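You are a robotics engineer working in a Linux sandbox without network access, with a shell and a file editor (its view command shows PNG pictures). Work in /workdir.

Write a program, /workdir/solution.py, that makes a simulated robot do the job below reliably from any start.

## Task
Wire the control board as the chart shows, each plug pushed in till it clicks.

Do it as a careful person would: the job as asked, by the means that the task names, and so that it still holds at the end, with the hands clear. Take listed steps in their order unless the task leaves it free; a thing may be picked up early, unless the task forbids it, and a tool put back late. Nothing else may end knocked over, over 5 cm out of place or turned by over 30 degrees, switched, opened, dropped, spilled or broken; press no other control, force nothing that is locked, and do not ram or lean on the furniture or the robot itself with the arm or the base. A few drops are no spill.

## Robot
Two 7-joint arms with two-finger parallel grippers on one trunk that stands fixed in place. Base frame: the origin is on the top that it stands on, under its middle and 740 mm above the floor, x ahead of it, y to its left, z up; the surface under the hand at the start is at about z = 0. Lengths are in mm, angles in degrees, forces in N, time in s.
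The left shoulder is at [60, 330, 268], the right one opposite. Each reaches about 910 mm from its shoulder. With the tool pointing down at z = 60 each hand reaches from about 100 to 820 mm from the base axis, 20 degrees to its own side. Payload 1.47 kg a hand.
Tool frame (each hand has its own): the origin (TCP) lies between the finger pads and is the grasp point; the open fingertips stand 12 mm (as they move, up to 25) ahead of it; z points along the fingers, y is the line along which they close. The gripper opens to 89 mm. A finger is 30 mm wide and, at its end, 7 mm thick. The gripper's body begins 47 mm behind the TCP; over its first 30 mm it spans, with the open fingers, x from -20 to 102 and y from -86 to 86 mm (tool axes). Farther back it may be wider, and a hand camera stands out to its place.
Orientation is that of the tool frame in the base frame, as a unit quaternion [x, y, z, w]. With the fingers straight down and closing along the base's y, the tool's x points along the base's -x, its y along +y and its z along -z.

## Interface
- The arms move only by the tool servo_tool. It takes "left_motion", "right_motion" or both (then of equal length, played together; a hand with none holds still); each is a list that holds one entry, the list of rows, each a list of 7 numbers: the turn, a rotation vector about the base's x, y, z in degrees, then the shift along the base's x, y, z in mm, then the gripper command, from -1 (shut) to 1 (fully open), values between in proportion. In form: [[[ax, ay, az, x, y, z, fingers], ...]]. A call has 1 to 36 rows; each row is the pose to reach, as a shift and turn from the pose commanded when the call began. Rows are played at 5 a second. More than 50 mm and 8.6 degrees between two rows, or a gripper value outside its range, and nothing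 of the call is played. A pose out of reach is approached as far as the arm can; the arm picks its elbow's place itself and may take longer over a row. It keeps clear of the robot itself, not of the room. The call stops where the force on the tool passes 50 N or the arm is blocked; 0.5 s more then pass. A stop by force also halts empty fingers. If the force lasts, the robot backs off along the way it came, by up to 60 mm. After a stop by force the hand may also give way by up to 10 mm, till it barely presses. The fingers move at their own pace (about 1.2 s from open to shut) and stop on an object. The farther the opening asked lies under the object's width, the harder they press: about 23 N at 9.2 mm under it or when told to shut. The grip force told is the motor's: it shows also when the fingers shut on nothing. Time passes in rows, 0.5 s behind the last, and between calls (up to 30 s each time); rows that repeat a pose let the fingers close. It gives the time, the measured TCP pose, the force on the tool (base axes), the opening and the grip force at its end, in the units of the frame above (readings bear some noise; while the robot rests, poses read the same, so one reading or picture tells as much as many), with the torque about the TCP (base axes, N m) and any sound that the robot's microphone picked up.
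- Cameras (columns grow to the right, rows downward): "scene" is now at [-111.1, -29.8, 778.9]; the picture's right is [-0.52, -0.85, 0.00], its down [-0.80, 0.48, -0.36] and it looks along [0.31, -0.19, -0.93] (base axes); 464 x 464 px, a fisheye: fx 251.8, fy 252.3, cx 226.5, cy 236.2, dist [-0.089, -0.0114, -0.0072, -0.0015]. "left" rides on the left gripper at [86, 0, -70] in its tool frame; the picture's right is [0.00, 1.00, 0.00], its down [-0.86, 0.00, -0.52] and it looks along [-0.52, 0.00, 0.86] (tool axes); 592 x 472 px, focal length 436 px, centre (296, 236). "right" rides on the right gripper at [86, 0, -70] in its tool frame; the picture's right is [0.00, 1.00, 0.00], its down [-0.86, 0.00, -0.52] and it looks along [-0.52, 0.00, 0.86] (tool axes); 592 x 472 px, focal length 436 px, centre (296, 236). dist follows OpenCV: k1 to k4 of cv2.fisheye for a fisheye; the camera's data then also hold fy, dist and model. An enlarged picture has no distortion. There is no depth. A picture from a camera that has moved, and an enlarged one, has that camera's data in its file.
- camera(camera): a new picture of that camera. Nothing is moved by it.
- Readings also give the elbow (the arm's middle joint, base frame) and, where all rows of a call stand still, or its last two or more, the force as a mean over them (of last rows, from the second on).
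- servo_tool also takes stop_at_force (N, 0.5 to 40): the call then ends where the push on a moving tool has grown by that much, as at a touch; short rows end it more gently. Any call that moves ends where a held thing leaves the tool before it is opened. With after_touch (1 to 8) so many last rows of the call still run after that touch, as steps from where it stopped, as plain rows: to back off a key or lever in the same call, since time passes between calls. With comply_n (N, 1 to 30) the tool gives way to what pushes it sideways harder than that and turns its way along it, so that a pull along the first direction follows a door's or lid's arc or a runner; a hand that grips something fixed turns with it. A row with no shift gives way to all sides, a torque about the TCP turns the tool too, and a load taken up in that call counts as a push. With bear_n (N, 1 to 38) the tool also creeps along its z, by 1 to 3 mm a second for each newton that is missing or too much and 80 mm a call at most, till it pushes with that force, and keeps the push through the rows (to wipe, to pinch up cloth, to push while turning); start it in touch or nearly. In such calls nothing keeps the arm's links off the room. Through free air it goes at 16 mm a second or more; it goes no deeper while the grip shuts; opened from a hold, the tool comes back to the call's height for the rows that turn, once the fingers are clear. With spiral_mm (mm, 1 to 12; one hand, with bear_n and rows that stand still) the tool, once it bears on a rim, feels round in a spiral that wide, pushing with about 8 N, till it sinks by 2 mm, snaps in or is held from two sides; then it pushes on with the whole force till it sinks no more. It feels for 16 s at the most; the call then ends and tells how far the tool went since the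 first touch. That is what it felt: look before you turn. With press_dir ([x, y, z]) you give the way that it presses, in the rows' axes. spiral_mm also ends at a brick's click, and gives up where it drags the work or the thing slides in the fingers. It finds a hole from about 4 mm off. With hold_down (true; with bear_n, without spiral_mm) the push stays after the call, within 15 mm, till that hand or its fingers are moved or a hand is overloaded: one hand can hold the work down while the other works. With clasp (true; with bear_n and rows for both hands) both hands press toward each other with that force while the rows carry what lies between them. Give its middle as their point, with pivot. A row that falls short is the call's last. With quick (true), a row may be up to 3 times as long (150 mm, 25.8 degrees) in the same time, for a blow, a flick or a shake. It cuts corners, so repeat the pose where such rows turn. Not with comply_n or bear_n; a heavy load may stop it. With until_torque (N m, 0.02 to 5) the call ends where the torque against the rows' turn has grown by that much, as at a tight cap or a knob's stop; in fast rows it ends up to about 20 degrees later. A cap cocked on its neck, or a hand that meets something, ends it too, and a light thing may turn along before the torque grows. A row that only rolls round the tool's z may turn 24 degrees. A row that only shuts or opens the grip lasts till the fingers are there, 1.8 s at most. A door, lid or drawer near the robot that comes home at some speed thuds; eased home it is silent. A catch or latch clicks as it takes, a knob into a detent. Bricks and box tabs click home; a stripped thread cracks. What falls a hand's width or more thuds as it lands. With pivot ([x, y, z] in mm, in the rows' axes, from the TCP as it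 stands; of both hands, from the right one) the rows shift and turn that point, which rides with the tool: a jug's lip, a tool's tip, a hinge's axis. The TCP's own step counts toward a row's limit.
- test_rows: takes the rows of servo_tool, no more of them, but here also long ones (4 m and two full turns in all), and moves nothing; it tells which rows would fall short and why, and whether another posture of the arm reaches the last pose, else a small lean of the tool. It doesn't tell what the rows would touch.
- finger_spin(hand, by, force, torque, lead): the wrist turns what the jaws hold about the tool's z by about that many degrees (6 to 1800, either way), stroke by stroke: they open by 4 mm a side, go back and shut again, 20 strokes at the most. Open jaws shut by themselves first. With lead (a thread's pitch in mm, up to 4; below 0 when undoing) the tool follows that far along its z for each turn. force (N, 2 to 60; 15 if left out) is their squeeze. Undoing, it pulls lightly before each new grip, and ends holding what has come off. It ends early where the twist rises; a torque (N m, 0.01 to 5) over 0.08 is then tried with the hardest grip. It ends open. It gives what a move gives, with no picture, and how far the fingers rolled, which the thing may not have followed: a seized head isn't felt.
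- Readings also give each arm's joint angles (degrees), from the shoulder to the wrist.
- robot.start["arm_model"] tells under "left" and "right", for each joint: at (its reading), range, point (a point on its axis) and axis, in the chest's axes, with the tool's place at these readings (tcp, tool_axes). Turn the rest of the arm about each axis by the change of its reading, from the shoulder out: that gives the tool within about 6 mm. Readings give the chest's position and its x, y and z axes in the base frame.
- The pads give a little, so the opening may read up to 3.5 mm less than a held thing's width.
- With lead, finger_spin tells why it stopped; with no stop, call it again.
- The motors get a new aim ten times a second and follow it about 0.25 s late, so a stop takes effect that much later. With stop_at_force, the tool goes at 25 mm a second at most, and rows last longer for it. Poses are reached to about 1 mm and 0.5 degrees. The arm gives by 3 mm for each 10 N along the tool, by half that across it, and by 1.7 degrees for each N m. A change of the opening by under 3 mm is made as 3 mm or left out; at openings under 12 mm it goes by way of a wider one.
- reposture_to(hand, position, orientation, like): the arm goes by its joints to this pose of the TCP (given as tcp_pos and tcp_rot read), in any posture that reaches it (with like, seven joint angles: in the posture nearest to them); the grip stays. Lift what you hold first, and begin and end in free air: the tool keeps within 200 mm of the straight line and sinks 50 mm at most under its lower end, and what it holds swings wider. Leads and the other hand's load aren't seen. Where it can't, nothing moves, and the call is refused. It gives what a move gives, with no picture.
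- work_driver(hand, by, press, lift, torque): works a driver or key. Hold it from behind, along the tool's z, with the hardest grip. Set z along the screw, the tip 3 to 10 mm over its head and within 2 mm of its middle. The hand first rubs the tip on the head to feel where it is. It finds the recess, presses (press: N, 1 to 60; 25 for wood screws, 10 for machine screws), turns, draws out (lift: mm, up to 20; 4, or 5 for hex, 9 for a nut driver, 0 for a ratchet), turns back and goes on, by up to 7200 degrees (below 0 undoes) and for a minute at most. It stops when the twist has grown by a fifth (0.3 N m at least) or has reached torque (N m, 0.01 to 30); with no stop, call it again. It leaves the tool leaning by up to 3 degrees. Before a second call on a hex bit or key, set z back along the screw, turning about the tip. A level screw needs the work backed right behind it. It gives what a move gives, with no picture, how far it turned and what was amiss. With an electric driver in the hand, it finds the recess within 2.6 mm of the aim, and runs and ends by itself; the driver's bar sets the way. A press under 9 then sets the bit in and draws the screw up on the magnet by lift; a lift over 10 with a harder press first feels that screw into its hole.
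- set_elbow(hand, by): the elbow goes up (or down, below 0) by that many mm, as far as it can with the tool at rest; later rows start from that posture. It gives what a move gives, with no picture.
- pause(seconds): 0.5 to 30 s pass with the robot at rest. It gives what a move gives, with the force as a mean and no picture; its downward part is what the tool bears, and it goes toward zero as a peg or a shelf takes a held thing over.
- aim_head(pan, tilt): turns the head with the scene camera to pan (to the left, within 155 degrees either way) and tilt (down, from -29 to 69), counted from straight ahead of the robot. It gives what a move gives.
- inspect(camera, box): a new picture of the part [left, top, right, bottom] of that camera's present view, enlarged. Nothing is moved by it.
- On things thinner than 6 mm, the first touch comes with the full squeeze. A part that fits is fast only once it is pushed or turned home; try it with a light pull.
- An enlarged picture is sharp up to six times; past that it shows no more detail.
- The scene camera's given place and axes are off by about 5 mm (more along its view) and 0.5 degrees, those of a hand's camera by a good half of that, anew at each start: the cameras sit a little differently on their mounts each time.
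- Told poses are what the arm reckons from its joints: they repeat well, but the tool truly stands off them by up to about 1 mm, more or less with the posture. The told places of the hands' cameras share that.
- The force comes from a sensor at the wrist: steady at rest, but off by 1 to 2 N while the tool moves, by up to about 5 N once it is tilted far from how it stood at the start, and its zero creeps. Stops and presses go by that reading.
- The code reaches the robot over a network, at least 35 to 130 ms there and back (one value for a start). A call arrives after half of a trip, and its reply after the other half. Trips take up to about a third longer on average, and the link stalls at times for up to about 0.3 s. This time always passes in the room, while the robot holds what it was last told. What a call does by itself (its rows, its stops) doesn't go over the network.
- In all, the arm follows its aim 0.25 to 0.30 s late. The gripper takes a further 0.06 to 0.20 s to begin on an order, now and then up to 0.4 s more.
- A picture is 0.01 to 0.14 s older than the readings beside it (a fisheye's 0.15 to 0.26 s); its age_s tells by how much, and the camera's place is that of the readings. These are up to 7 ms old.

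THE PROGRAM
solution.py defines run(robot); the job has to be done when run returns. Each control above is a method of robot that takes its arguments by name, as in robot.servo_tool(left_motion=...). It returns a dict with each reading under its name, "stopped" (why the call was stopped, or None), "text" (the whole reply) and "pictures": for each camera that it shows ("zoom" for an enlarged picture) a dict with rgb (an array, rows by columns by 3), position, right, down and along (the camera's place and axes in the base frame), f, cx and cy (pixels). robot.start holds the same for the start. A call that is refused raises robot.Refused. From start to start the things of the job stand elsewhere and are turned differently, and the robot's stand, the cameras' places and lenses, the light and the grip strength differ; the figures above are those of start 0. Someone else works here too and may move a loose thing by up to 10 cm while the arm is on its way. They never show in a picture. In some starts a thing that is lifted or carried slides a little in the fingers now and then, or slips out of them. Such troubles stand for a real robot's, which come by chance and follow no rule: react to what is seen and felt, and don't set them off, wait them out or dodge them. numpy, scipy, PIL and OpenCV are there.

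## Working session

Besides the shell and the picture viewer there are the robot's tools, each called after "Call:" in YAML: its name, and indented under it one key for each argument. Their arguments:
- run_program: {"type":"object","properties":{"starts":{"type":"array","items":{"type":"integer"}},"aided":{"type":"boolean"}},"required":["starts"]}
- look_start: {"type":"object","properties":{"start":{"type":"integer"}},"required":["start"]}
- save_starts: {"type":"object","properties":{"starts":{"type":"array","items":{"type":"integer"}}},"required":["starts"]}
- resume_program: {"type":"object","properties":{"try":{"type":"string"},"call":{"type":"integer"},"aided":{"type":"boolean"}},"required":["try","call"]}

Start 0 reads:
clock: 0.0
left_tcp_pos: [437.9, 147.7, 266.2]
left_tcp_rot: [0.001, 1.0, 0.002, -0.001]
left_contact_force: [0.0, 0.0, 0.0]
left_wrist_torque: [0.0, 0.0, 0.0]
left_finger_gap: 88.7
left_gripper_force: 0.1
left_joint angles: [39.7, -11.0, -12.9, 122.0, -2.7, 68.9, -152.1]
left_elbow: [63.1, 343.0, 564.9]
right_tcp_pos: [390.6, -248.6, 325.1]
right_tcp_rot: [0.0, 1.0, 0.0, 0.0]
right_contact_force: [0.0, 0.0, 0.0]
right_wrist_torque: [0.0, 0.0, 0.0]
right_finger_gap: 88.7
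right_gripper_force: 0.1
right_joint angles: [74.3, -41.3, -42.3, 125.1, -26.4, 88.1, -139.2]
right_elbow: [50.2, -498.0, 514.1]
chest position: [-0.0, 0.0, 267.9]
chest axes: [[1.0, 0.0004, 0.0], [-0.0004, 1.0, 0.0], [0.0, 0.0, 1.0]]
head pan, tilt: [-31.3, 68.8]
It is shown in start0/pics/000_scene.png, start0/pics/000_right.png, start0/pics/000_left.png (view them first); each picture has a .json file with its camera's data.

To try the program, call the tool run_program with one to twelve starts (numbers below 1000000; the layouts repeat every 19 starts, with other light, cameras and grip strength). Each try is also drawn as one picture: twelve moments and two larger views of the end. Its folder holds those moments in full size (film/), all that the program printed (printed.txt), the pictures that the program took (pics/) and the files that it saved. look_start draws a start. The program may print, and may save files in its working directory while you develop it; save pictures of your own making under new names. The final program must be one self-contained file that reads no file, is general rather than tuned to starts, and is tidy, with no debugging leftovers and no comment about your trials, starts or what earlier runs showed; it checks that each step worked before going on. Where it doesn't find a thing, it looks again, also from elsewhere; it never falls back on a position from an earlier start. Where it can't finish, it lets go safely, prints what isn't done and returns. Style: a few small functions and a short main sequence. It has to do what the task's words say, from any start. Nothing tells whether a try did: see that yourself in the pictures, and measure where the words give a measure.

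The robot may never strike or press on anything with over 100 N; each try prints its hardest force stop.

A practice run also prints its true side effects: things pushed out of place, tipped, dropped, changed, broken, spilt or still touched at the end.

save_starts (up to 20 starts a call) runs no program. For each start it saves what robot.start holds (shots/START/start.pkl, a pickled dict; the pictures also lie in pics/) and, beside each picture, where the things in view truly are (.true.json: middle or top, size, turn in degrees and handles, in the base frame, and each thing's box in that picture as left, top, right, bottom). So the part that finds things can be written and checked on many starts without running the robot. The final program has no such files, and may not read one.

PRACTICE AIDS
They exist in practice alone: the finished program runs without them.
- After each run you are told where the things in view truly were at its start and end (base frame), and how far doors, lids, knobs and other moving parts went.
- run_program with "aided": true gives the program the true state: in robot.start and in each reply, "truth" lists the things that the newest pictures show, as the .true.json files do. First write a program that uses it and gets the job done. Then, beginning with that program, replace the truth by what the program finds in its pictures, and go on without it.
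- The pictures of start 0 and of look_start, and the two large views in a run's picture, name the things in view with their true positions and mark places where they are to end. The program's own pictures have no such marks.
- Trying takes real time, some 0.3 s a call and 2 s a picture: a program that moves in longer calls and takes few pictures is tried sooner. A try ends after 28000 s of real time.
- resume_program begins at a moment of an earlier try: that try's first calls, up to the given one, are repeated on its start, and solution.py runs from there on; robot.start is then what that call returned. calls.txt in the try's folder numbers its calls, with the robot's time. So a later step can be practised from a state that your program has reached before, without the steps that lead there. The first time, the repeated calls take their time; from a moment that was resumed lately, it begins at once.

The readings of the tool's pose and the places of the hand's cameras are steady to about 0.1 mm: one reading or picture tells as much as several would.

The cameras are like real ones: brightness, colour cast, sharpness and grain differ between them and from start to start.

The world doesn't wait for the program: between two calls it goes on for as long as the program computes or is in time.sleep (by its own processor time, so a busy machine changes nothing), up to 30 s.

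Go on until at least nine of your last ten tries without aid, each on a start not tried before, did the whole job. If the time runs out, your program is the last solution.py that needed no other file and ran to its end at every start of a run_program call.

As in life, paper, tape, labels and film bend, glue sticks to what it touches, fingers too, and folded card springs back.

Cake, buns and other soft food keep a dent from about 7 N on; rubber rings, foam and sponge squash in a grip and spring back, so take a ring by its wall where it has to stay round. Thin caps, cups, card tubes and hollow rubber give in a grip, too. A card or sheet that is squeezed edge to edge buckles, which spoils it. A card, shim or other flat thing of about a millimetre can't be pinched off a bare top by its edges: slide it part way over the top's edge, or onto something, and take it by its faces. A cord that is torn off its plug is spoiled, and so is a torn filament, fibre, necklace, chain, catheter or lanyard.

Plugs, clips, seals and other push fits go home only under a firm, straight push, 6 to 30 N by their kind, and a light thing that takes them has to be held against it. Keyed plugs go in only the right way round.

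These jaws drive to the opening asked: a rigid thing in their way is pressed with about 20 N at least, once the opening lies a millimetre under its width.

```bash
cd /workdir; ls -laR . | head -50; for f in start0/pics/*.json; do echo $f; cat $f; echo; done; nproc; free -g; python3 -c "import cv2, scipy, numpy; print(cv2.__version__, scipy.__version__, numpy.__version__)"; pip list 2>/dev/null
```

```text
.:
total 16
drwxr-xr-x  4 agent agent 4096 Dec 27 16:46 .
drwxr-xr-x 22 root  root  4096 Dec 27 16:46 ..
drwxr-xr-x  2 agent agent 4096 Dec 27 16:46 pics
drwxr-xr-x  3 agent agent 4096 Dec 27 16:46 start0

./pics:
total 8
drwxr-xr-x 2 agent agent 4096 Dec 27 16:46 .
drwxr-xr-x 4 agent agent 4096 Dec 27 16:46 ..

./start0:
total 12
drwxr-xr-x 3 agent agent 4096 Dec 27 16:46 .
drwxr-xr-x 4 agent agent 4096 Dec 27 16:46 ..
drwxr-xr-x 2 agent agent 4096 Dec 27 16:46 pics

./start0/pics:
total 1088
drwxr-xr-x 2 agent agent   4096 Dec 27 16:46 .
drwxr-xr-x 3 agent agent   4096 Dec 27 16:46 ..
-rw-r--r-- 1 agent agent    192 Jan  1  1970 000_left.json
-rw-r--r-- 1 agent agent 409495 Jan  1  1970 000_left.png
-rw-r--r-- 1 agent agent    195 Jan  1  1970 000_right.json
-rw-r--r-- 1 agent agent 397365 Jan  1  1970 000_right.png
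-rw-r--r-- 1 agent agent    274 Jan  1  1970 000_scene.json
-rw-r--r-- 1 agent agent 279731 Jan  1  1970 000_scene.png
start0/pics/000_left.json
{"position": [351.3, 147.9, 336.8], "right": [0.0026, 1.0, 0.0026], "down": [0.8568, -0.0035, 0.5157], "along": [0.5157, 0.0009, -0.8568], "f": 436.3, "cx": 296.0, "cy": 236.0, "age_s": 0.054}
start0/pics/000_right.json
{"position": [305.5, -248.9, 395.9], "right": [0.0004, 1.0, -0.0002], "down": [0.8557, -0.0003, 0.5175], "along": [0.5175, -0.0003, -0.8557], "f": 436.3, "cx": 296.0, "cy": 236.0, "age_s": 0.035}
start0/pics/000_scene.json
{"position": [-111.1, -29.8, 778.9], "right": [-0.5196, -0.8544, 0.0], "down": [-0.7964, 0.4843, -0.3624], "along": [0.3096, -0.1883, -0.932], "f": 251.8, "cx": 226.5, "cy": 236.2, "fy": 252.3, "dist": [-0.089, -0.0114, -0.0072, -0.0015], "model": "fisheye", "age_s": 0.221}
2
               total        used        free      shared  buff/cache   available
Mem:               3           0           3           0           0           3
Swap:              0           0           0
4.12.0 1.16.1 2.3.5
```

View /workdir/start0/pics/000_scene.png

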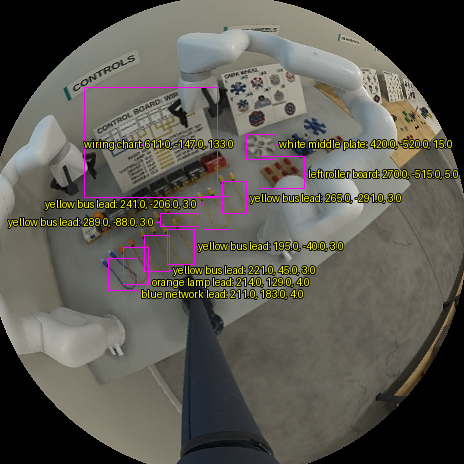

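View /workdir/start0/pics/000_right.png

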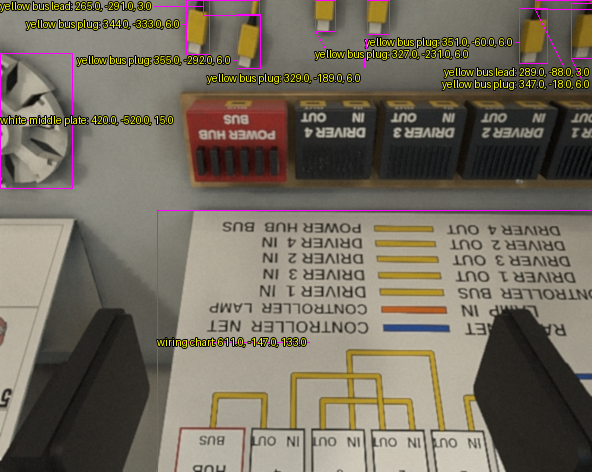

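View /workdir/start0/pics/000_left.png

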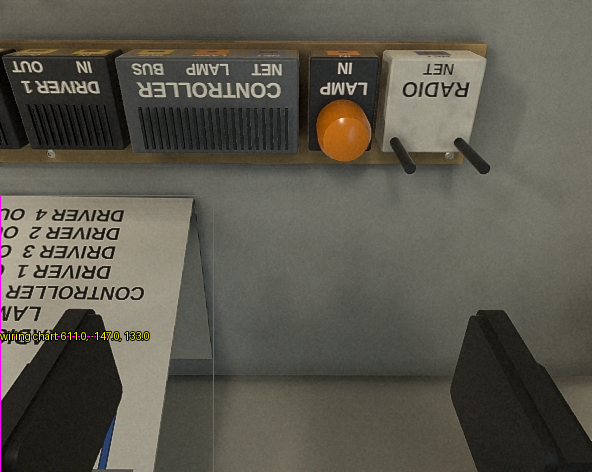

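Call:
save_starts:
  starts: [0,1,2,3,4,5,6,7,8,9,10,11,12,13,14,15,16,17,18]

```text
shots/0: start.pkl, pics/000_scene.true.json, pics/000_right.true.json, pics/000_left.true.json
shots/1: start.pkl, pics/000_scene.true.json, pics/000_right.true.json, pics/000_left.true.json
shots/2: start.pkl, pics/000_scene.true.json, pics/000_right.true.json, pics/000_left.true.json
shots/3: start.pkl, pics/000_scene.true.json, pics/000_right.true.json, pics/000_left.true.json
shots/4: start.pkl, pics/000_scene.true.json, pics/000_right.true.json, pics/000_left.true.json
shots/5: start.pkl, pics/000_scene.true.json, pics/000_right.true.json, pics/000_left.true.json
shots/6: start.pkl, pics/000_scene.true.json, pics/000_right.true.json, pics/000_left.true.json
shots/7: start.pkl, pics/000_scene.true.json, pics/000_right.true.json, pics/000_left.true.json
shots/8: start.pkl, pics/000_scene.true.json, pics/000_right.true.json, pics/000_left.true.json
shots/9: start.pkl, pics/000_scene.true.json, pics/000_right.true.json, pics/000_left.true.json
shots/10: start.pkl, pics/000_scene.true.json, pics/000_right.true.json, pics/000_left.true.json
shots/11: start.pkl, pics/000_scene.true.json, pics/000_right.true.json, pics/000_left.true.json
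shots/12: start.pkl, pics/000_scene.true.json, pics/000_right.true.json, pics/000_left.true.json
shots/13: start.pkl, pics/000_scene.true.json, pics/000_right.true.json, pics/000_left.true.json
shots/14: start.pkl, pics/000_scene.true.json, pics/000_right.true.json, pics/000_left.true.json
shots/15: start.pkl, pics/000_scene.true.json, pics/000_right.true.json, pics/000_left.true.json
shots/16: start.pkl, pics/000_scene.true.json, pics/000_right.true.json, pics/000_left.true.json
shots/17: start.pkl, pics/000_scene.true.json, pics/000_right.true.json, pics/000_left.true.json
shots/18: start.pkl, pics/000_scene.true.json, pics/000_right.true.json, pics/000_left.true.json
```

```bash
cd /workdir; ls shots/0 shots/0/pics; cat shots/0/pics/000_scene.true.json; echo; cat shots/0/pics/000_right.true.json; echo; cat shots/0/pics/000_left.true.json; python3 -c "
import pickle
s=pickle.load(open('shots/0/start.pkl','rb'))
for k,v in s.items():
    if k!='pictures': print(k, repr(v))
print({k:{kk:(vv if kk!='rgb' else vv.shape) for kk,vv in v.items()} for k,v in s['pictures'].items()})
"
```

```text
shots/0:
pics
start.pkl

shots/0/pics:
000_left.json
000_left.png
000_left.true.json
000_right.json
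000_right.png
000_right.true.json
000_scene.json
000_scene.png
000_scene.true.json
{"time_s": 0.0, "things": [{"name": "blue network lead", "centre": [211.0, 183.0, 4.0], "corners": [[157.0, 184.0, 6.0], [175.0, 147.0, 6.0], [282.0, 187.0, 6.0], [268.0, 227.0, 6.0]], "top_z": 7.0, "box": [108, 258, 137, 290]}, {"name": "orange lamp lead", "centre": [214.0, 129.0, 4.0], "corners": [[161.0, 147.0, 2.0], [170.0, 106.0, 2.0], [285.0, 109.0, 6.0], [280.0, 152.0, 7.0]], "top_z": 7.0, "box": [123, 247, 148, 284]}, {"name": "yellow bus lead", "centre": [221.0, 45.0, 3.0], "corners": [[173.0, 28.0, 2.0], [287.0, 18.0, 6.0], [291.0, 60.0, 6.0], [172.0, 69.0, 2.0]], "top_z": 6.0, "box": [144, 235, 169, 271]}, {"name": "yellow bus lead", "centre": [195.0, -40.0, 3.0], "corners": [[145.0, -19.0, 2.0], [149.0, -60.0, 2.0], [263.0, -63.0, 6.0], [264.0, -21.0, 6.0]], "top_z": 6.0, "box": [167, 229, 194, 264]}, {"name": "yellow bus lead", "centre": [289.0, -88.0, 3.0], "corners": [[248.0, -118.0, 2.0], [270.0, -141.0, 2.0], [328.0, -20.0, 6.0], [323.0, -21.0, 6.0]], "top_z": 6.0, "box": [160, 213, 199, 226]}, {"name": "yellow bus plug", "centre": [347.0, -18.0, 6.0], "size": [14.0, 12.0, 40.0], "yaw": -84.0, "tilt": 90, "foot_top_z": [0.0, 12.0]}, {"name": "yellow bus plug", "centre": [351.0, -60.0, 6.0], "size": [14.0, 12.0, 40.0], "yaw": -84.0, "tilt": 90, "foot_top_z": [0.0, 12.0]}, {"name": "yellow bus lead", "centre": [241.0, -206.0, 3.0], "corners": [[194.0, -225.0, 2.0], [308.0, -230.0, 6.0], [310.0, -188.0, 6.0], [191.0, -183.0, 2.0]], "top_z": 6.0, "box": [203, 196, 229, 229]}, {"name": "yellow bus plug", "centre": [329.0, -189.0, 6.0], "size": [14.0, 12.0, 40.0], "yaw": -93.0, "tilt": 90, "foot_top_z": [0.0, 12.0]}, {"name": "yellow bus plug", "centre": [327.0, -231.0, 6.0], "size":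 [14.0, 12.0, 40.0], "yaw": -93.0, "tilt": 90, "foot_top_z": [0.0, 12.0]}, {"name": "yellow bus lead", "centre": [265.0, -291.0, 3.0], "corners": [[215.0, -300.0, 2.0], [326.0, -328.0, 6.0], [336.0, -287.0, 6.0], [221.0, -259.0, 2.0]], "top_z": 6.0, "box": [222, 181, 246, 213]}, {"name": "yellow bus plug", "centre": [355.0, -292.0, 6.0], "size": [14.0, 12.0, 40.0], "yaw": -104.0, "tilt": 90, "foot_top_z": [0.0, 12.0]}, {"name": "yellow bus plug", "centre": [344.0, -333.0, 6.0], "size": [14.0, 12.0, 40.0], "yaw": -104.0, "tilt": 90, "foot_top_z": [0.0, 12.0]}, {"name": "wiring chart", "centre": [611.0, -147.0, 133.0], "size": [420.0, 193.0, 265.0], "yaw": -91.0, "tilt": 0, "foot_top_z": [0.0, 265.0], "box": [84, 87, 217, 197]}, {"name": "white middle plate", "centre": [420.0, -520.0, 15.0], "size": [121.0, 121.0, 31.0], "yaw": -80.0, "tilt": 0, "foot_top_z": [0.0, 31.0], "box": [246, 134, 275, 159]}, {"name": "left roller board", "centre": [270.0, -515.0, 5.0], "size": [144.0, 96.0, 11.0], "yaw": -90.0, "tilt": 0, "foot_top_z": [0.0, 11.0], "box": [259, 156, 304, 188]}]}
{"time_s": 0.0, "things": [{"name": "blue network lead", "centre": [211.0, 183.0, 4.0], "corners": [[157.0, 184.0, 6.0], [175.0, 147.0, 6.0], [282.0, 187.0, 6.0], [268.0, 227.0, 6.0]], "top_z": 7.0}, {"name": "orange lamp lead", "centre": [214.0, 129.0, 4.0], "corners": [[161.0, 147.0, 2.0], [170.0, 106.0, 2.0], [285.0, 109.0, 6.0], [280.0, 152.0, 7.0]], "top_z": 7.0}, {"name": "yellow bus lead", "centre": [221.0, 45.0, 3.0], "corners": [[173.0, 28.0, 2.0], [287.0, 18.0, 6.0], [291.0, 60.0, 6.0], [172.0, 69.0, 2.0]], "top_z": 6.0}, {"name": "yellow bus lead", "centre": [195.0, -40.0, 3.0], "corners": [[145.0, -19.0, 2.0], [149.0, -60.0, 2.0], [263.0, -63.0, 6.0], [264.0, -21.0, 6.0]], "top_z": 6.0}, {"name":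 "yellow bus lead", "centre": [289.0, -88.0, 3.0], "corners": [[248.0, -118.0, 2.0], [270.0, -141.0, 2.0], [328.0, -20.0, 6.0], [323.0, -21.0, 6.0]], "top_z": 6.0, "box": [535, 0, 592, 9]}, {"name": "yellow bus plug", "centre": [347.0, -18.0, 6.0], "size": [14.0, 12.0, 40.0], "yaw": -84.0, "tilt": 90, "foot_top_z": [0.0, 12.0], "box": [571, 3, 592, 58]}, {"name": "yellow bus plug", "centre": [351.0, -60.0, 6.0], "size": [14.0, 12.0, 40.0], "yaw": -84.0, "tilt": 90, "foot_top_z": [0.0, 12.0], "box": [519, 8, 547, 63]}, {"name": "yellow bus lead", "centre": [241.0, -206.0, 3.0], "corners": [[194.0, -225.0, 2.0], [308.0, -230.0, 6.0], [310.0, -188.0, 6.0], [191.0, -183.0, 2.0]], "top_z": 6.0}, {"name": "yellow bus plug", "centre": [329.0, -189.0, 6.0], "size": [14.0, 12.0, 40.0], "yaw": -93.0, "tilt": 90, "foot_top_z": [0.0, 12.0], "box": [367, 0, 389, 34]}, {"name": "yellow bus plug", "centre": [327.0, -231.0, 6.0], "size": [14.0, 12.0, 40.0], "yaw": -93.0, "tilt": 90, "foot_top_z": [0.0, 12.0], "box": [315, 0, 335, 31]}, {"name": "yellow bus lead", "centre": [265.0, -291.0, 3.0], "corners": [[215.0, -300.0, 2.0], [326.0, -328.0, 6.0], [336.0, -287.0, 6.0], [221.0, -259.0, 2.0]], "top_z": 6.0, "box": [203, 0, 259, 15]}, {"name": "yellow bus plug", "centre": [355.0, -292.0, 6.0], "size": [14.0, 12.0, 40.0], "yaw": -104.0, "tilt": 90, "foot_top_z": [0.0, 12.0], "box": [237, 14, 260, 68]}, {"name": "yellow bus plug", "centre": [344.0, -333.0, 6.0], "size": [14.0, 12.0, 40.0], "yaw": -104.0, "tilt": 90, "foot_top_z": [0.0, 12.0], "box": [186, 0, 209, 54]}, {"name": "wiring chart", "centre": [611.0, -147.0, 133.0], "size": [420.0, 193.0, 265.0], "yaw": -91.0, "tilt": 0, "foot_top_z": [0.0, 265.0], "box": [157, 210, 592, 472]}, {"name": "white middle plate", "centre": [420.0, -520.0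, 15.0], "size": [121.0, 121.0, 31.0], "yaw": -80.0, "tilt": 0, "foot_top_z": [0.0, 31.0], "box": [0, 53, 72, 188]}, {"name": "left roller board", "centre": [270.0, -515.0, 5.0], "size": [144.0, 96.0, 11.0], "yaw": -90.0, "tilt": 0, "foot_top_z": [0.0, 11.0]}]}
{"time_s": 0.0, "things": [{"name": "blue network lead", "centre": [211.0, 183.0, 4.0], "corners": [[157.0, 184.0, 6.0], [175.0, 147.0, 6.0], [282.0, 187.0, 6.0], [268.0, 227.0, 6.0]], "top_z": 7.0}, {"name": "orange lamp lead", "centre": [214.0, 129.0, 4.0], "corners": [[161.0, 147.0, 2.0], [170.0, 106.0, 2.0], [285.0, 109.0, 6.0], [280.0, 152.0, 7.0]], "top_z": 7.0}, {"name": "yellow bus lead", "centre": [221.0, 45.0, 3.0], "corners": [[173.0, 28.0, 2.0], [287.0, 18.0, 6.0], [291.0, 60.0, 6.0], [172.0, 69.0, 2.0]], "top_z": 6.0}, {"name": "yellow bus lead", "centre": [195.0, -40.0, 3.0], "corners": [[145.0, -19.0, 2.0], [149.0, -60.0, 2.0], [263.0, -63.0, 6.0], [264.0, -21.0, 6.0]], "top_z": 6.0}, {"name": "yellow bus lead", "centre": [289.0, -88.0, 3.0], "corners": [[248.0, -118.0, 2.0], [270.0, -141.0, 2.0], [328.0, -20.0, 6.0], [323.0, -21.0, 6.0]], "top_z": 6.0}, {"name": "yellow bus plug", "centre": [347.0, -18.0, 6.0], "size": [14.0, 12.0, 40.0], "yaw": -84.0, "tilt": 90, "foot_top_z": [0.0, 12.0]}, {"name": "yellow bus plug", "centre": [351.0, -60.0, 6.0], "size": [14.0, 12.0, 40.0], "yaw": -84.0, "tilt": 90, "foot_top_z": [0.0, 12.0]}, {"name": "yellow bus lead", "centre": [241.0, -206.0, 3.0], "corners": [[194.0, -225.0, 2.0], [308.0, -230.0, 6.0], [310.0, -188.0, 6.0], [191.0, -183.0, 2.0]], "top_z": 6.0}, {"name": "yellow bus plug", "centre": [329.0, -189.0, 6.0], "size": [14.0, 12.0, 40.0], "yaw": -93.0, "tilt": 90, "foot_top_z": [0.0, 12.0]}, {"name": "yellow bus plug", "centre": [327.0, -231.0, 6.0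], "size": [14.0, 12.0, 40.0], "yaw": -93.0, "tilt": 90, "foot_top_z": [0.0, 12.0]}, {"name": "yellow bus lead", "centre": [265.0, -291.0, 3.0], "corners": [[215.0, -300.0, 2.0], [326.0, -328.0, 6.0], [336.0, -287.0, 6.0], [221.0, -259.0, 2.0]], "top_z": 6.0}, {"name": "yellow bus plug", "centre": [355.0, -292.0, 6.0], "size": [14.0, 12.0, 40.0], "yaw": -104.0, "tilt": 90, "foot_top_z": [0.0, 12.0]}, {"name": "yellow bus plug", "centre": [344.0, -333.0, 6.0], "size": [14.0, 12.0, 40.0], "yaw": -104.0, "tilt": 90, "foot_top_z": [0.0, 12.0]}, {"name": "wiring chart", "centre": [611.0, -147.0, 133.0], "size": [420.0, 193.0, 265.0], "yaw": -91.0, "tilt": 0, "foot_top_z": [0.0, 265.0], "box": [0, 195, 213, 472]}, {"name": "white middle plate", "centre": [420.0, -520.0, 15.0], "size": [121.0, 121.0, 31.0], "yaw": -80.0, "tilt": 0, "foot_top_z": [0.0, 31.0]}, {"name": "left roller board", "centre": [270.0, -515.0, 5.0], "size": [144.0, 96.0, 11.0], "yaw": -90.0, "tilt": 0, "foot_top_z": [0.0, 11.0]}]}stopped None
text 'clock: 0.0\nleft_tcp_pos: [437.9, 147.7, 266.2]\nleft_tcp_rot: [0.001, 1.0, 0.002, -0.001]\nleft_contact_force: [0.0, 0.0, 0.0]\nleft_wrist_torque: [0.0, 0.0, 0.0]\nleft_finger_gap: 88.7\nleft_gripper_force: 0.1\nleft_joint angles: [39.7, -11.0, -12.9, 122.0, -2.7, 68.9, -152.1]\nleft_elbow: [63.1, 343.0, 564.9]\nright_tcp_pos: [390.6, -248.6, 325.1]\nright_tcp_rot: [0.0, 1.0, 0.0, 0.0]\nright_contact_force: [0.0, 0.0, 0.0]\nright_wrist_torque: [0.0, 0.0, 0.0]\nright_finger_gap: 88.7\nright_gripper_force: 0.1\nright_joint angles: [74.3, -41.3, -42.3, 125.1, -26.4, 88.1, -139.2]\nright_elbow: [50.2, -498.0, 514.1]\nchest position: [-0.0, 0.0, 267.9]\nchest axes: [[1.0, 0.0004, 0.0], [-0.0004, 1.0, 0.0], [0.0, 0.0, 1.0]]\nhead pan, tilt: [-31.3, 68.8]'
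clock 0.0
left_tcp_pos [437.9, 147.7, 266.2]
left_tcp_rot [0.001, 1.0, 0.002, -0.001]
left_contact_force [0.0, 0.0, 0.0]
left_wrist_torque [0.0, 0.0, 0.0]
left_finger_gap 88.7
left_gripper_force 0.1
left_joint angles [39.7, -11.0, -12.9, 122.0, -2.7, 68.9, -152.1]
left_elbow [63.1, 343.0, 564.9]
right_tcp_pos [390.6, -248.6, 325.1]
right_tcp_rot [0.0, 1.0, 0.0, 0.0]
right_contact_force [0.0, 0.0, 0.0]
right_wrist_torque [0.0, 0.0, 0.0]
right_finger_gap 88.7
right_gripper_force 0.1
right_joint angles [74.3, -41.3, -42.3, 125.1, -26.4, 88.1, -139.2]
right_elbow [50.2, -498.0, 514.1]
chest position [-0.0, 0.0, 267.9]
chest axes [[1.0, 0.0004, 0.0], [-0.0004, 1.0, 0.0], [0.0, 0.0, 1.0]]
head pan, tilt [-31.3, 68.8]
arm_model {'left': {'at': [39.74, -11.01, -12.89, 122.04, -2.73, 68.88, -152.06], 'range': [[-175.0, 175.0], [-116.0, 118.0], [-175.0, 175.0], [-3.0, 181.0], [-175.0, 175.0], [-95.0, 178.0], [-175.0, 175.0]], 'point': [[60.0, 330.0, 0.0], [60.0, 330.0, 0.0], [17.0, 365.8, 287.6], [63.1, 342.7, 297.4], [371.2, 182.6, 245.3], [371.2, 182.6, 245.3], [438.2, 147.1, 148.1]], 'axis': [[0.0, 0.0, -1.0], [0.6393, 0.769, 0.0], [0.1469, -0.1221, -0.9816], [0.4549, 0.8895, -0.0426], [-0.8225, 0.438, 0.3628], [0.4706, 0.8824, 0.0017], [0.0015, -0.0027, 1.0]], 'slides': [False, False, False, False, False, False, False], 'tcp': [437.9, 147.5, -1.7], 'tool_axes': [[-1.0, 0.0023, 0.0015], [0.0023, 1.0, 0.0027], [-0.0015, 0.0027, -1.0]]}, 'right': {'at': [74.27, -41.28, -42.31, 125.1, -26.42, 88.09, -139.16], 'range': [[-175.0, 175.0], [-116.0, 118.0], [-175.0, 175.0], [-3.0, 181.0], [-175.0, 175.0], [-95.0, 178.0], [-175.0, 175.0]], 'point': [[60.0, -330.0, 0.0], [60.0, -330.0, 0.0], [7.6, -516.1, 220.2], [49.5, -497.6, 245.8], [332.8, -298.3, 303.9], [332.8, -298.3, 303.9], [390.3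, -248.6, 206.9]], 'axis': [[0.0, 0.0, 1.0], [-0.9625, 0.2711, 0.0], [-0.1789, -0.6351, 0.7515], [-0.5747, 0.6874, 0.4441], [0.7562, 0.6535, -0.033], [-0.6539, 0.7566, -0.0006], [0.0007, -0.0003, -1.0]], 'slides': [False, False, False, False, False, False, False], 'tcp': [390.4, -248.7, 57.1], 'tool_axes': [[-1.0, 0.0001, -0.0007], [0.0001, 1.0, -0.0003], [0.0007, -0.0003, -1.0]]}}
{'scene': {'position': array([-111.1,  -29.8,  778.9]), 'right': array([-0.5196, -0.8544,  0.    ]), 'down': array([-0.7964,  0.4843, -0.3624]), 'along': array([ 0.3096, -0.1883, -0.932 ]), 'f': 251.8, 'cx': 226.5, 'cy': 236.2, 'fy': 252.3, 'dist': array([-0.089 , -0.0114, -0.0072, -0.0015]), 'model': 'fisheye', 'age_s': 0.221, 'rgb': (464, 464, 3)}, 'right': {'position': array([ 305.5, -248.9,  395.9]), 'right': array([ 4.e-04,  1.e+00, -2.e-04]), 'down': array([ 8.557e-01, -3.000e-04,  5.175e-01]), 'along': array([ 5.175e-01, -3.000e-04, -8.557e-01]), 'f': 436.3, 'cx': 296.0, 'cy': 236.0, 'age_s': 0.035, 'rgb': (472, 592, 3)}, 'left': {'position': array([351.3, 147.9, 336.8]), 'right': array([0.0026, 1.    , 0.0026]), 'down': array([ 0.8568, -0.0035,  0.5157]), 'along': array([ 0.5157,  0.0009, -0.8568]), 'f': 436.3, 'cx': 296.0, 'cy': 236.0, 'age_s': 0.054, 'rgb': (472, 592, 3)}}
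```

```bash
cd /workdir; mkdir -p dev; cat > dev/mont.py <<'EOF'
import sys, cv2, numpy as np
def mont(ims, cols, size=None):
    if size: ims=[cv2.resize(i,size,interpolation=cv2.INTER_AREA if i.shape[1]>size[0] else cv2.INTER_CUBIC) for i in ims]
    h=max(i.shape[0] for i in ims); w=max(i.shape[1] for i in ims)
    rows=(len(ims)+cols-1)//cols
    out=np.zeros((rows*h,cols*w,3),np.uint8)
    for k,i in enumerate(ims):
        if i.ndim==2: i=cv2.cvtColor(i,cv2.COLOR_GRAY2BGR)
        out[(k//cols)*h:(k//cols)*h+i.shape[0],(k%cols)*w:(k%cols)*w+i.shape[1]]=i
    return out
if __name__=='__main__':
    out=sys.argv[1]; cols=int(sys.argv[2])
    ims=[]
    for f in sys.argv[3:]:
        i=cv2.imread(f); cv2.putText(i,'/'.join(f.split('/')[-3::2]),(4,14),0,0.5,(0,255,0),1); ims.append(i)
    cv2.imwrite(out,mont(ims,cols))
EOF
python3 dev/mont.py dev/m1.png 3 shots/{0,1,2,3,4,5,6,7,8}/pics/000_scene.png; python3 dev/mont.py dev/m2.png 4 shots/{9,10,11,12,13,14,15,16,17,18}/pics/000_scene.png
```

```text
(no output)
```

View /workdir/dev/m1.png

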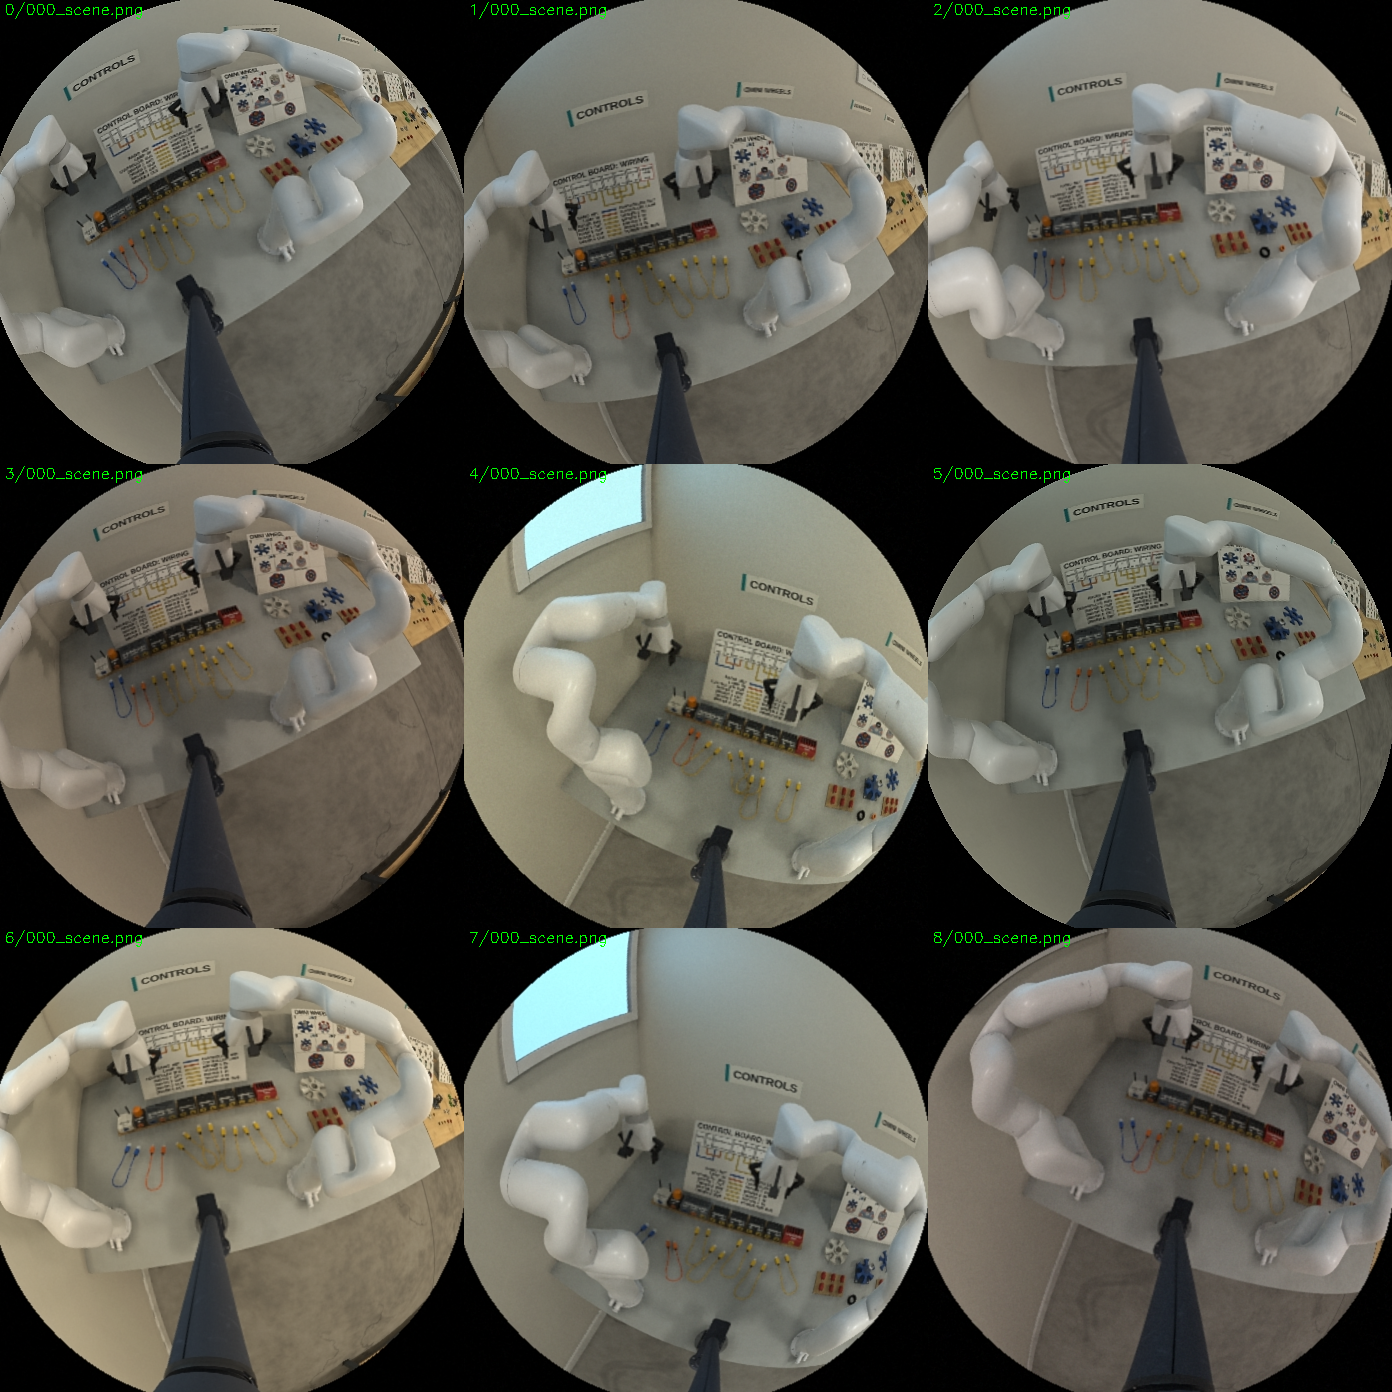

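View /workdir/dev/m2.png

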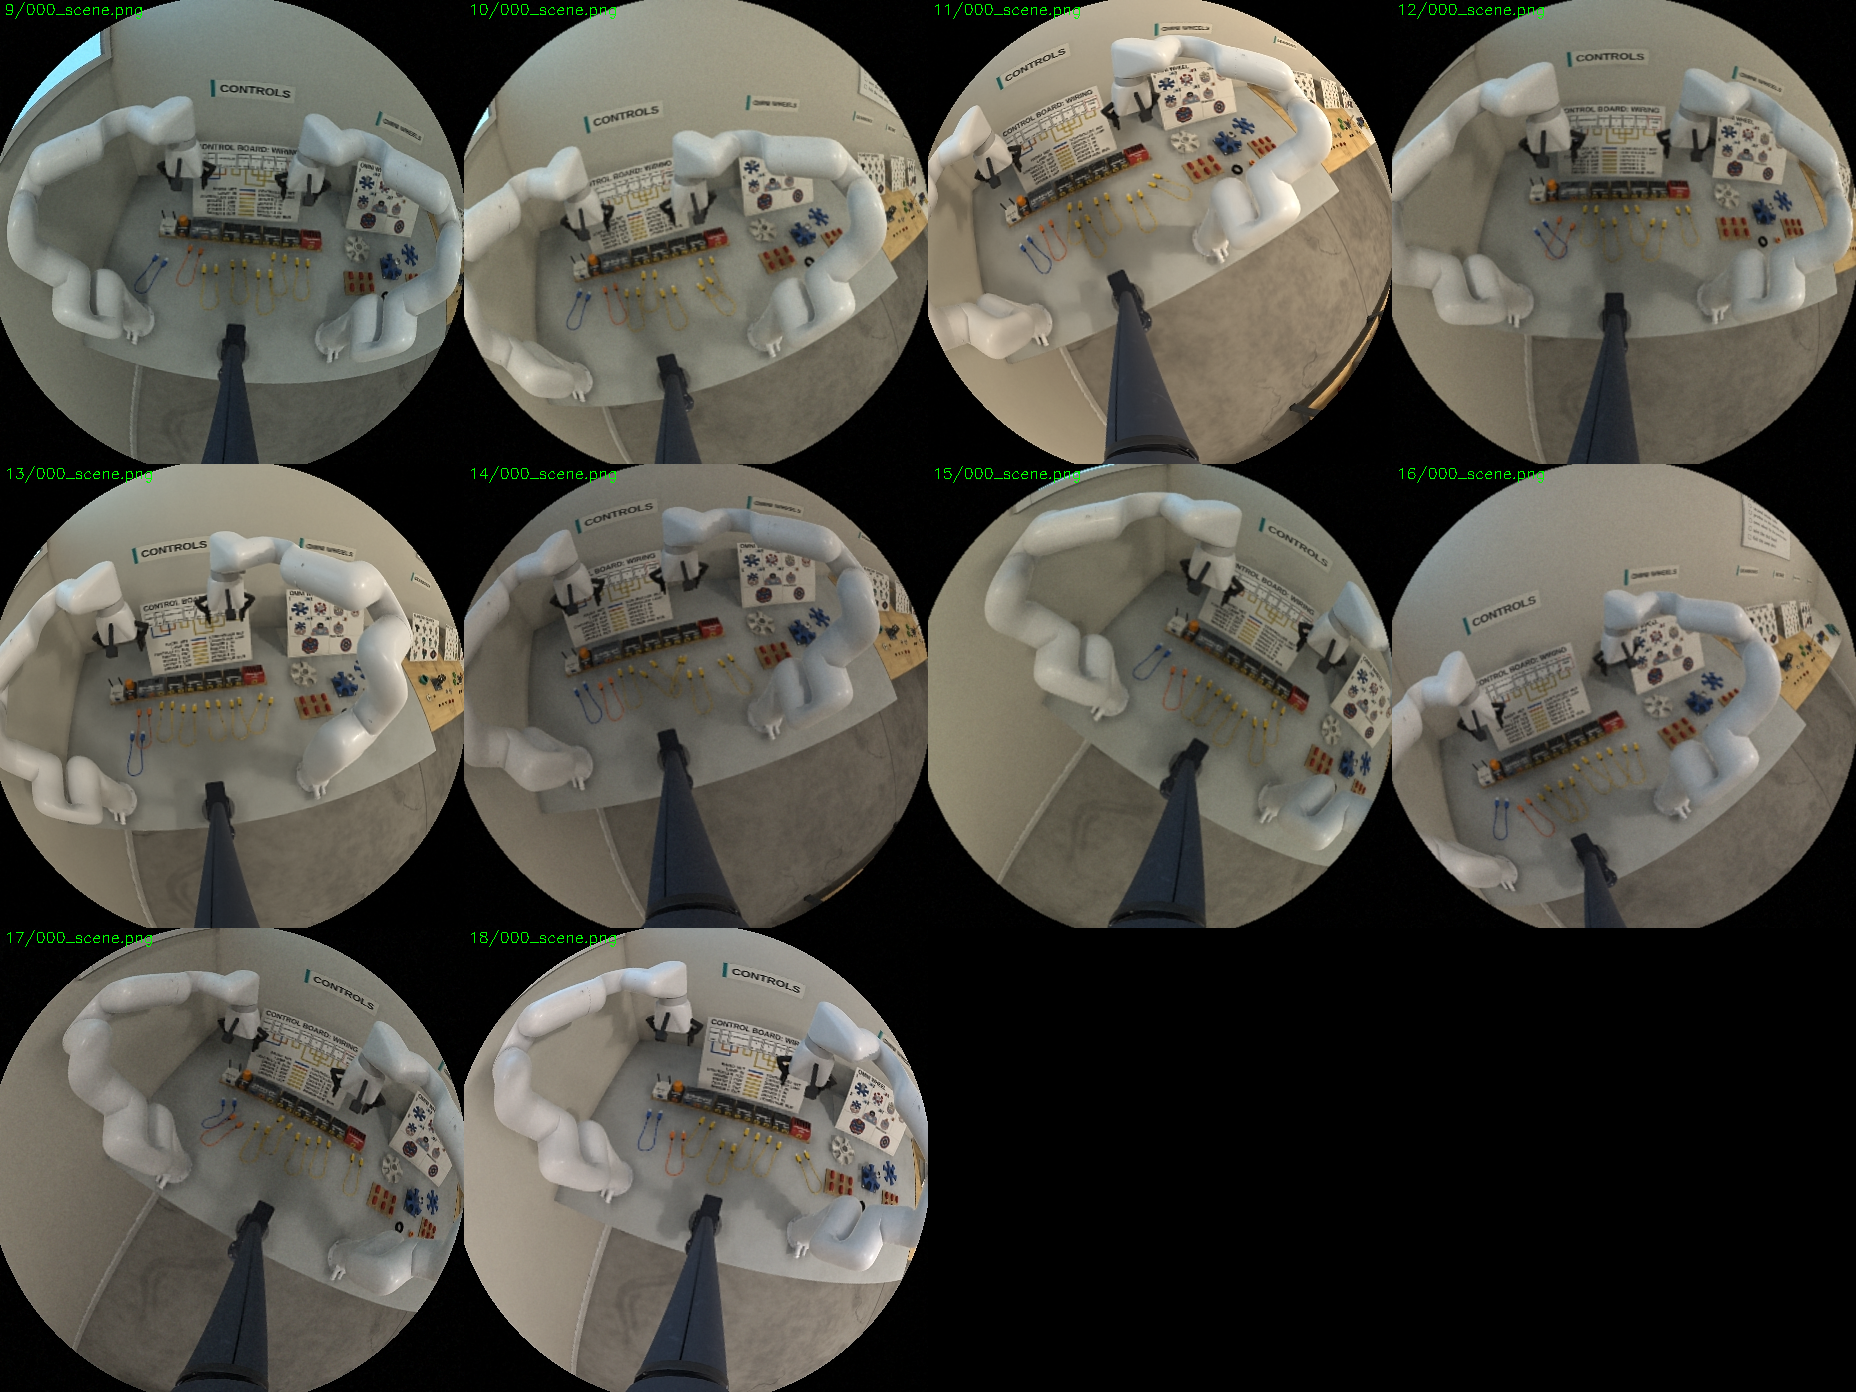

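```bash
cd /workdir; cat > dev/t1.py <<'EOF'
import cv2,sys
sys.path.insert(0,'dev')
from mont import mont
for name,ss in (('a',range(0,6)),('b',range(6,12)),('c',range(12,19))):
    ims=[]
    for s in ss:
        for h in ('left','right'):
            i=cv2.imread(f'shots/{s}/pics/000_{h}.png')[::-1,::-1].copy()
            cv2.putText(i,f'{s} {h}',(4,14),0,0.5,(0,255,0),1)
            ims.append(i)
    cv2.imwrite(f'dev/h_{name}.png',mont(ims,4,(474,378)))
EOF
python3 dev/t1.py; python3 - <<'EOF'
import json,pickle
names=set()
for s in range(19):
    t=json.load(open(f'/workdir/shots/{s}/pics/000_scene.true.json'))
    st=pickle.load(open(f'/workdir/shots/{s}/start.pkl','rb'))
    print(s, st['left_tcp_pos'], st['right_tcp_pos'], st['left_joint angles'], st['right_joint angles'], [(x['centre'],x['yaw']) for x in t['things'] if x['name']=='wiring chart'], st['pictures']['left']['f'], st['pictures']['left']['rgb'].shape)
    for x in t['things']: names.add(x['name'])
print(names)
EOF
```

```text
0 [437.9, 147.7, 266.2] [390.6, -248.6, 325.1] [39.7, -11.0, -12.9, 122.0, -2.7, 68.9, -152.1] [74.3, -41.3, -42.3, 125.1, -26.4, 88.1, -139.2] [([611.0, -147.0, 133.0], -91.0)] 436.3 (472, 592, 3)
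1 [406.1, 221.9, 265.6] [417.9, -199.1, 263.9] [36.9, -23.2, -16.9, 132.4, -7.0, 70.0, -156.3] [80.2, -31.1, -50.1, 128.5, -24.3, 74.1, -138.4] [([609.0, 83.0, 133.0], -92.0)] 436.3 (472, 592, 3)
2 [414.9, 411.6, 255.4] [385.2, -71.5, 309.4] [-49.9, -25.7, 32.0, 133.2, 14.1, 69.6, 154.6] [40.9, -12.4, -2.2, 116.6, -0.5, 75.8, -141.1] [] 436.3 (472, 592, 3)
3 [441.3, 138.2, 281.8] [410.4, -213.7, 321.5] [40.3, -10.1, -12.6, 118.7, -2.3, 71.2, -151.3] [78.8, -34.3, -45.5, 121.6, -23.8, 84.5, -138.8] [] 436.3 (472, 592, 3)
4 [480.4, 397.6, 253.2] [389.1, -46.3, 298.0] [-19.9, -9.4, 10.1, 122.8, 1.8, 66.5, 169.5] [36.8, -8.7, 3.7, 114.8, 0.6, 73.8, -139.7] [] 436.3 (472, 592, 3)
5 [432.3, 164.9, 244.3] [415.2, -204.8, 250.6] [38.9, -12.8, -14.0, 127.4, -3.3, 65.1, -153.2] [79.7, -32.2, -50.7, 131.0, -25.7, 72.5, -138.0] [] 436.3 (472, 592, 3)
6 [445.6, 122.4, 244.5] [419.4, -195.7, 274.3] [40.4, -6.7, -11.6, 121.5, -1.5, 65.1, -150.6] [80.5, -30.4, -49.5, 126.6, -23.5, 75.5, -138.6] [([621.0, -51.0, 133.0], -92.0)] 436.3 (472, 592, 3)
7 [439.8, 427.1, 268.8] [463.5, -6.8, 261.3] [-26.2, -16.6, 10.7, 126.9, 3.2, 69.5, 162.9] [26.3, 8.2, 13.3, 101.8, -2.1, 70.3, -139.8] [([664.0, 134.0, 133.0], -89.0)] 436.3 (472, 592, 3)
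8 [428.5, 174.6, 306.9] [442.0, -138.5, 270.4] [39.5, -15.9, -14.5, 119.8, -4.0, 75.7, -153.5] [60.6, -11.3, -31.4, 120.1, -6.3, 69.6, -148.2] [([615.0, 40.0, 133.0], -93.0)] 436.3 (472, 592, 3)
9 [425.3, 182.9, 278.9] [436.6, -153.3, 252.9] [74.7, -24.2, -45.0, 124.7, -17.6, 73.6, -142.6] [83.4, -19.2, -52.4, 124.2, -16.3, 68.7, -141.3] [([611.0, 6.0, 133.0], -87.0)] 436.3 (472, 592, 3)
10 [447.0, 121.1, 257.1] [428.0, -175.8, 238.3] [40.6, -6.9, -11.6, 119.5, -1.5, 67.2, -150.3] [82.6, -24.5, -53.1, 129.0, -21.0, 67.8, -139.6] [([663.0, -11.0, 133.0], -86.0)] 436.3 (472, 592, 3)
11 [423.3, 186.0, 291.5] [407.5, -219.9, 294.3] [38.9, -17.6, -15.1, 123.8, -4.7, 73.3, -154.1] [78.4, -36.4, -46.9, 126.6, -26.0, 81.0, -138.0] [] 436.3 (472, 592, 3)
12 [363.8, 144.4, 331.9] [415.1, -204.2, 291.7] [61.4, -26.4, -23.5, 122.8, -10.3, 81.9, -138.4] [79.6, -32.5, -47.9, 125.1, -24.0, 79.0, -138.6] [] 436.3 (472, 592, 3)
13 [415.6, 203.7, 322.7] [487.7, -93.6, 321.5] [84.7, -34.7, -48.9, 119.8, -25.5, 85.2, -136.3] [18.1, 1.9, 11.1, 99.4, -0.4, 78.8, -150.9] [([667.0, -6.0, 133.0], -87.0)] 436.3 (472, 592, 3)
14 [436.7, 152.9, 297.3] [441.1, -140.3, 268.3] [40.0, -12.5, -13.4, 118.3, -3.0, 73.8, -152.2] [83.4, -16.5, -51.4, 120.5, -13.6, 70.5, -142.2] [([625.0, 82.0, 133.0], -89.0)] 436.3 (472, 592, 3)
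15 [349.6, 178.0, 340.9] [362.5, -147.8, 327.6] [52.6, -31.5, -18.3, 125.7, -9.5, 84.4, -142.0] [60.9, -27.2, -23.3, 124.0, -10.5, 81.4, -138.5] [] 436.3 (472, 592, 3)
16 [446.5, 121.9, 242.0] [488.9, -358.9, 239.8] [31.4, -6.3, -3.0, 121.5, -0.4, 64.7, -151.3] [80.1, -33.9, -71.0, 121.7, -33.4, 73.7, -156.9] [([626.0, -53.0, 133.0], -90.0)] 436.3 (472, 592, 3)
17 [459.8, 296.7, 250.4] [383.6, -78.2, 297.4] [52.6, -19.5, -42.9, 127.4, -14.2, 67.8, -163.2] [44.9, -13.5, -6.3, 119.6, -1.5, 73.8, -140.8] [] 436.3 (472, 592, 3)
18 [444.8, 234.1, 296.4] [364.2, -143.9, 317.0] [55.1, -20.0, -35.3, 121.7, -11.8, 75.1, -155.4] [62.3, -26.7, -24.6, 125.2, -11.0, 79.6, -137.9] [] 436.3 (472, 592, 3)
{'yellow bus plug', 'white middle plate', 'blue network lead', 'orange lamp plug', 'blue network plug', 'omni wheel hub', 'wiring chart', 'yellow bus lead', 'omni wheel leaflet', 'left roller board', 'red roller', 'orange lamp lead'}
```

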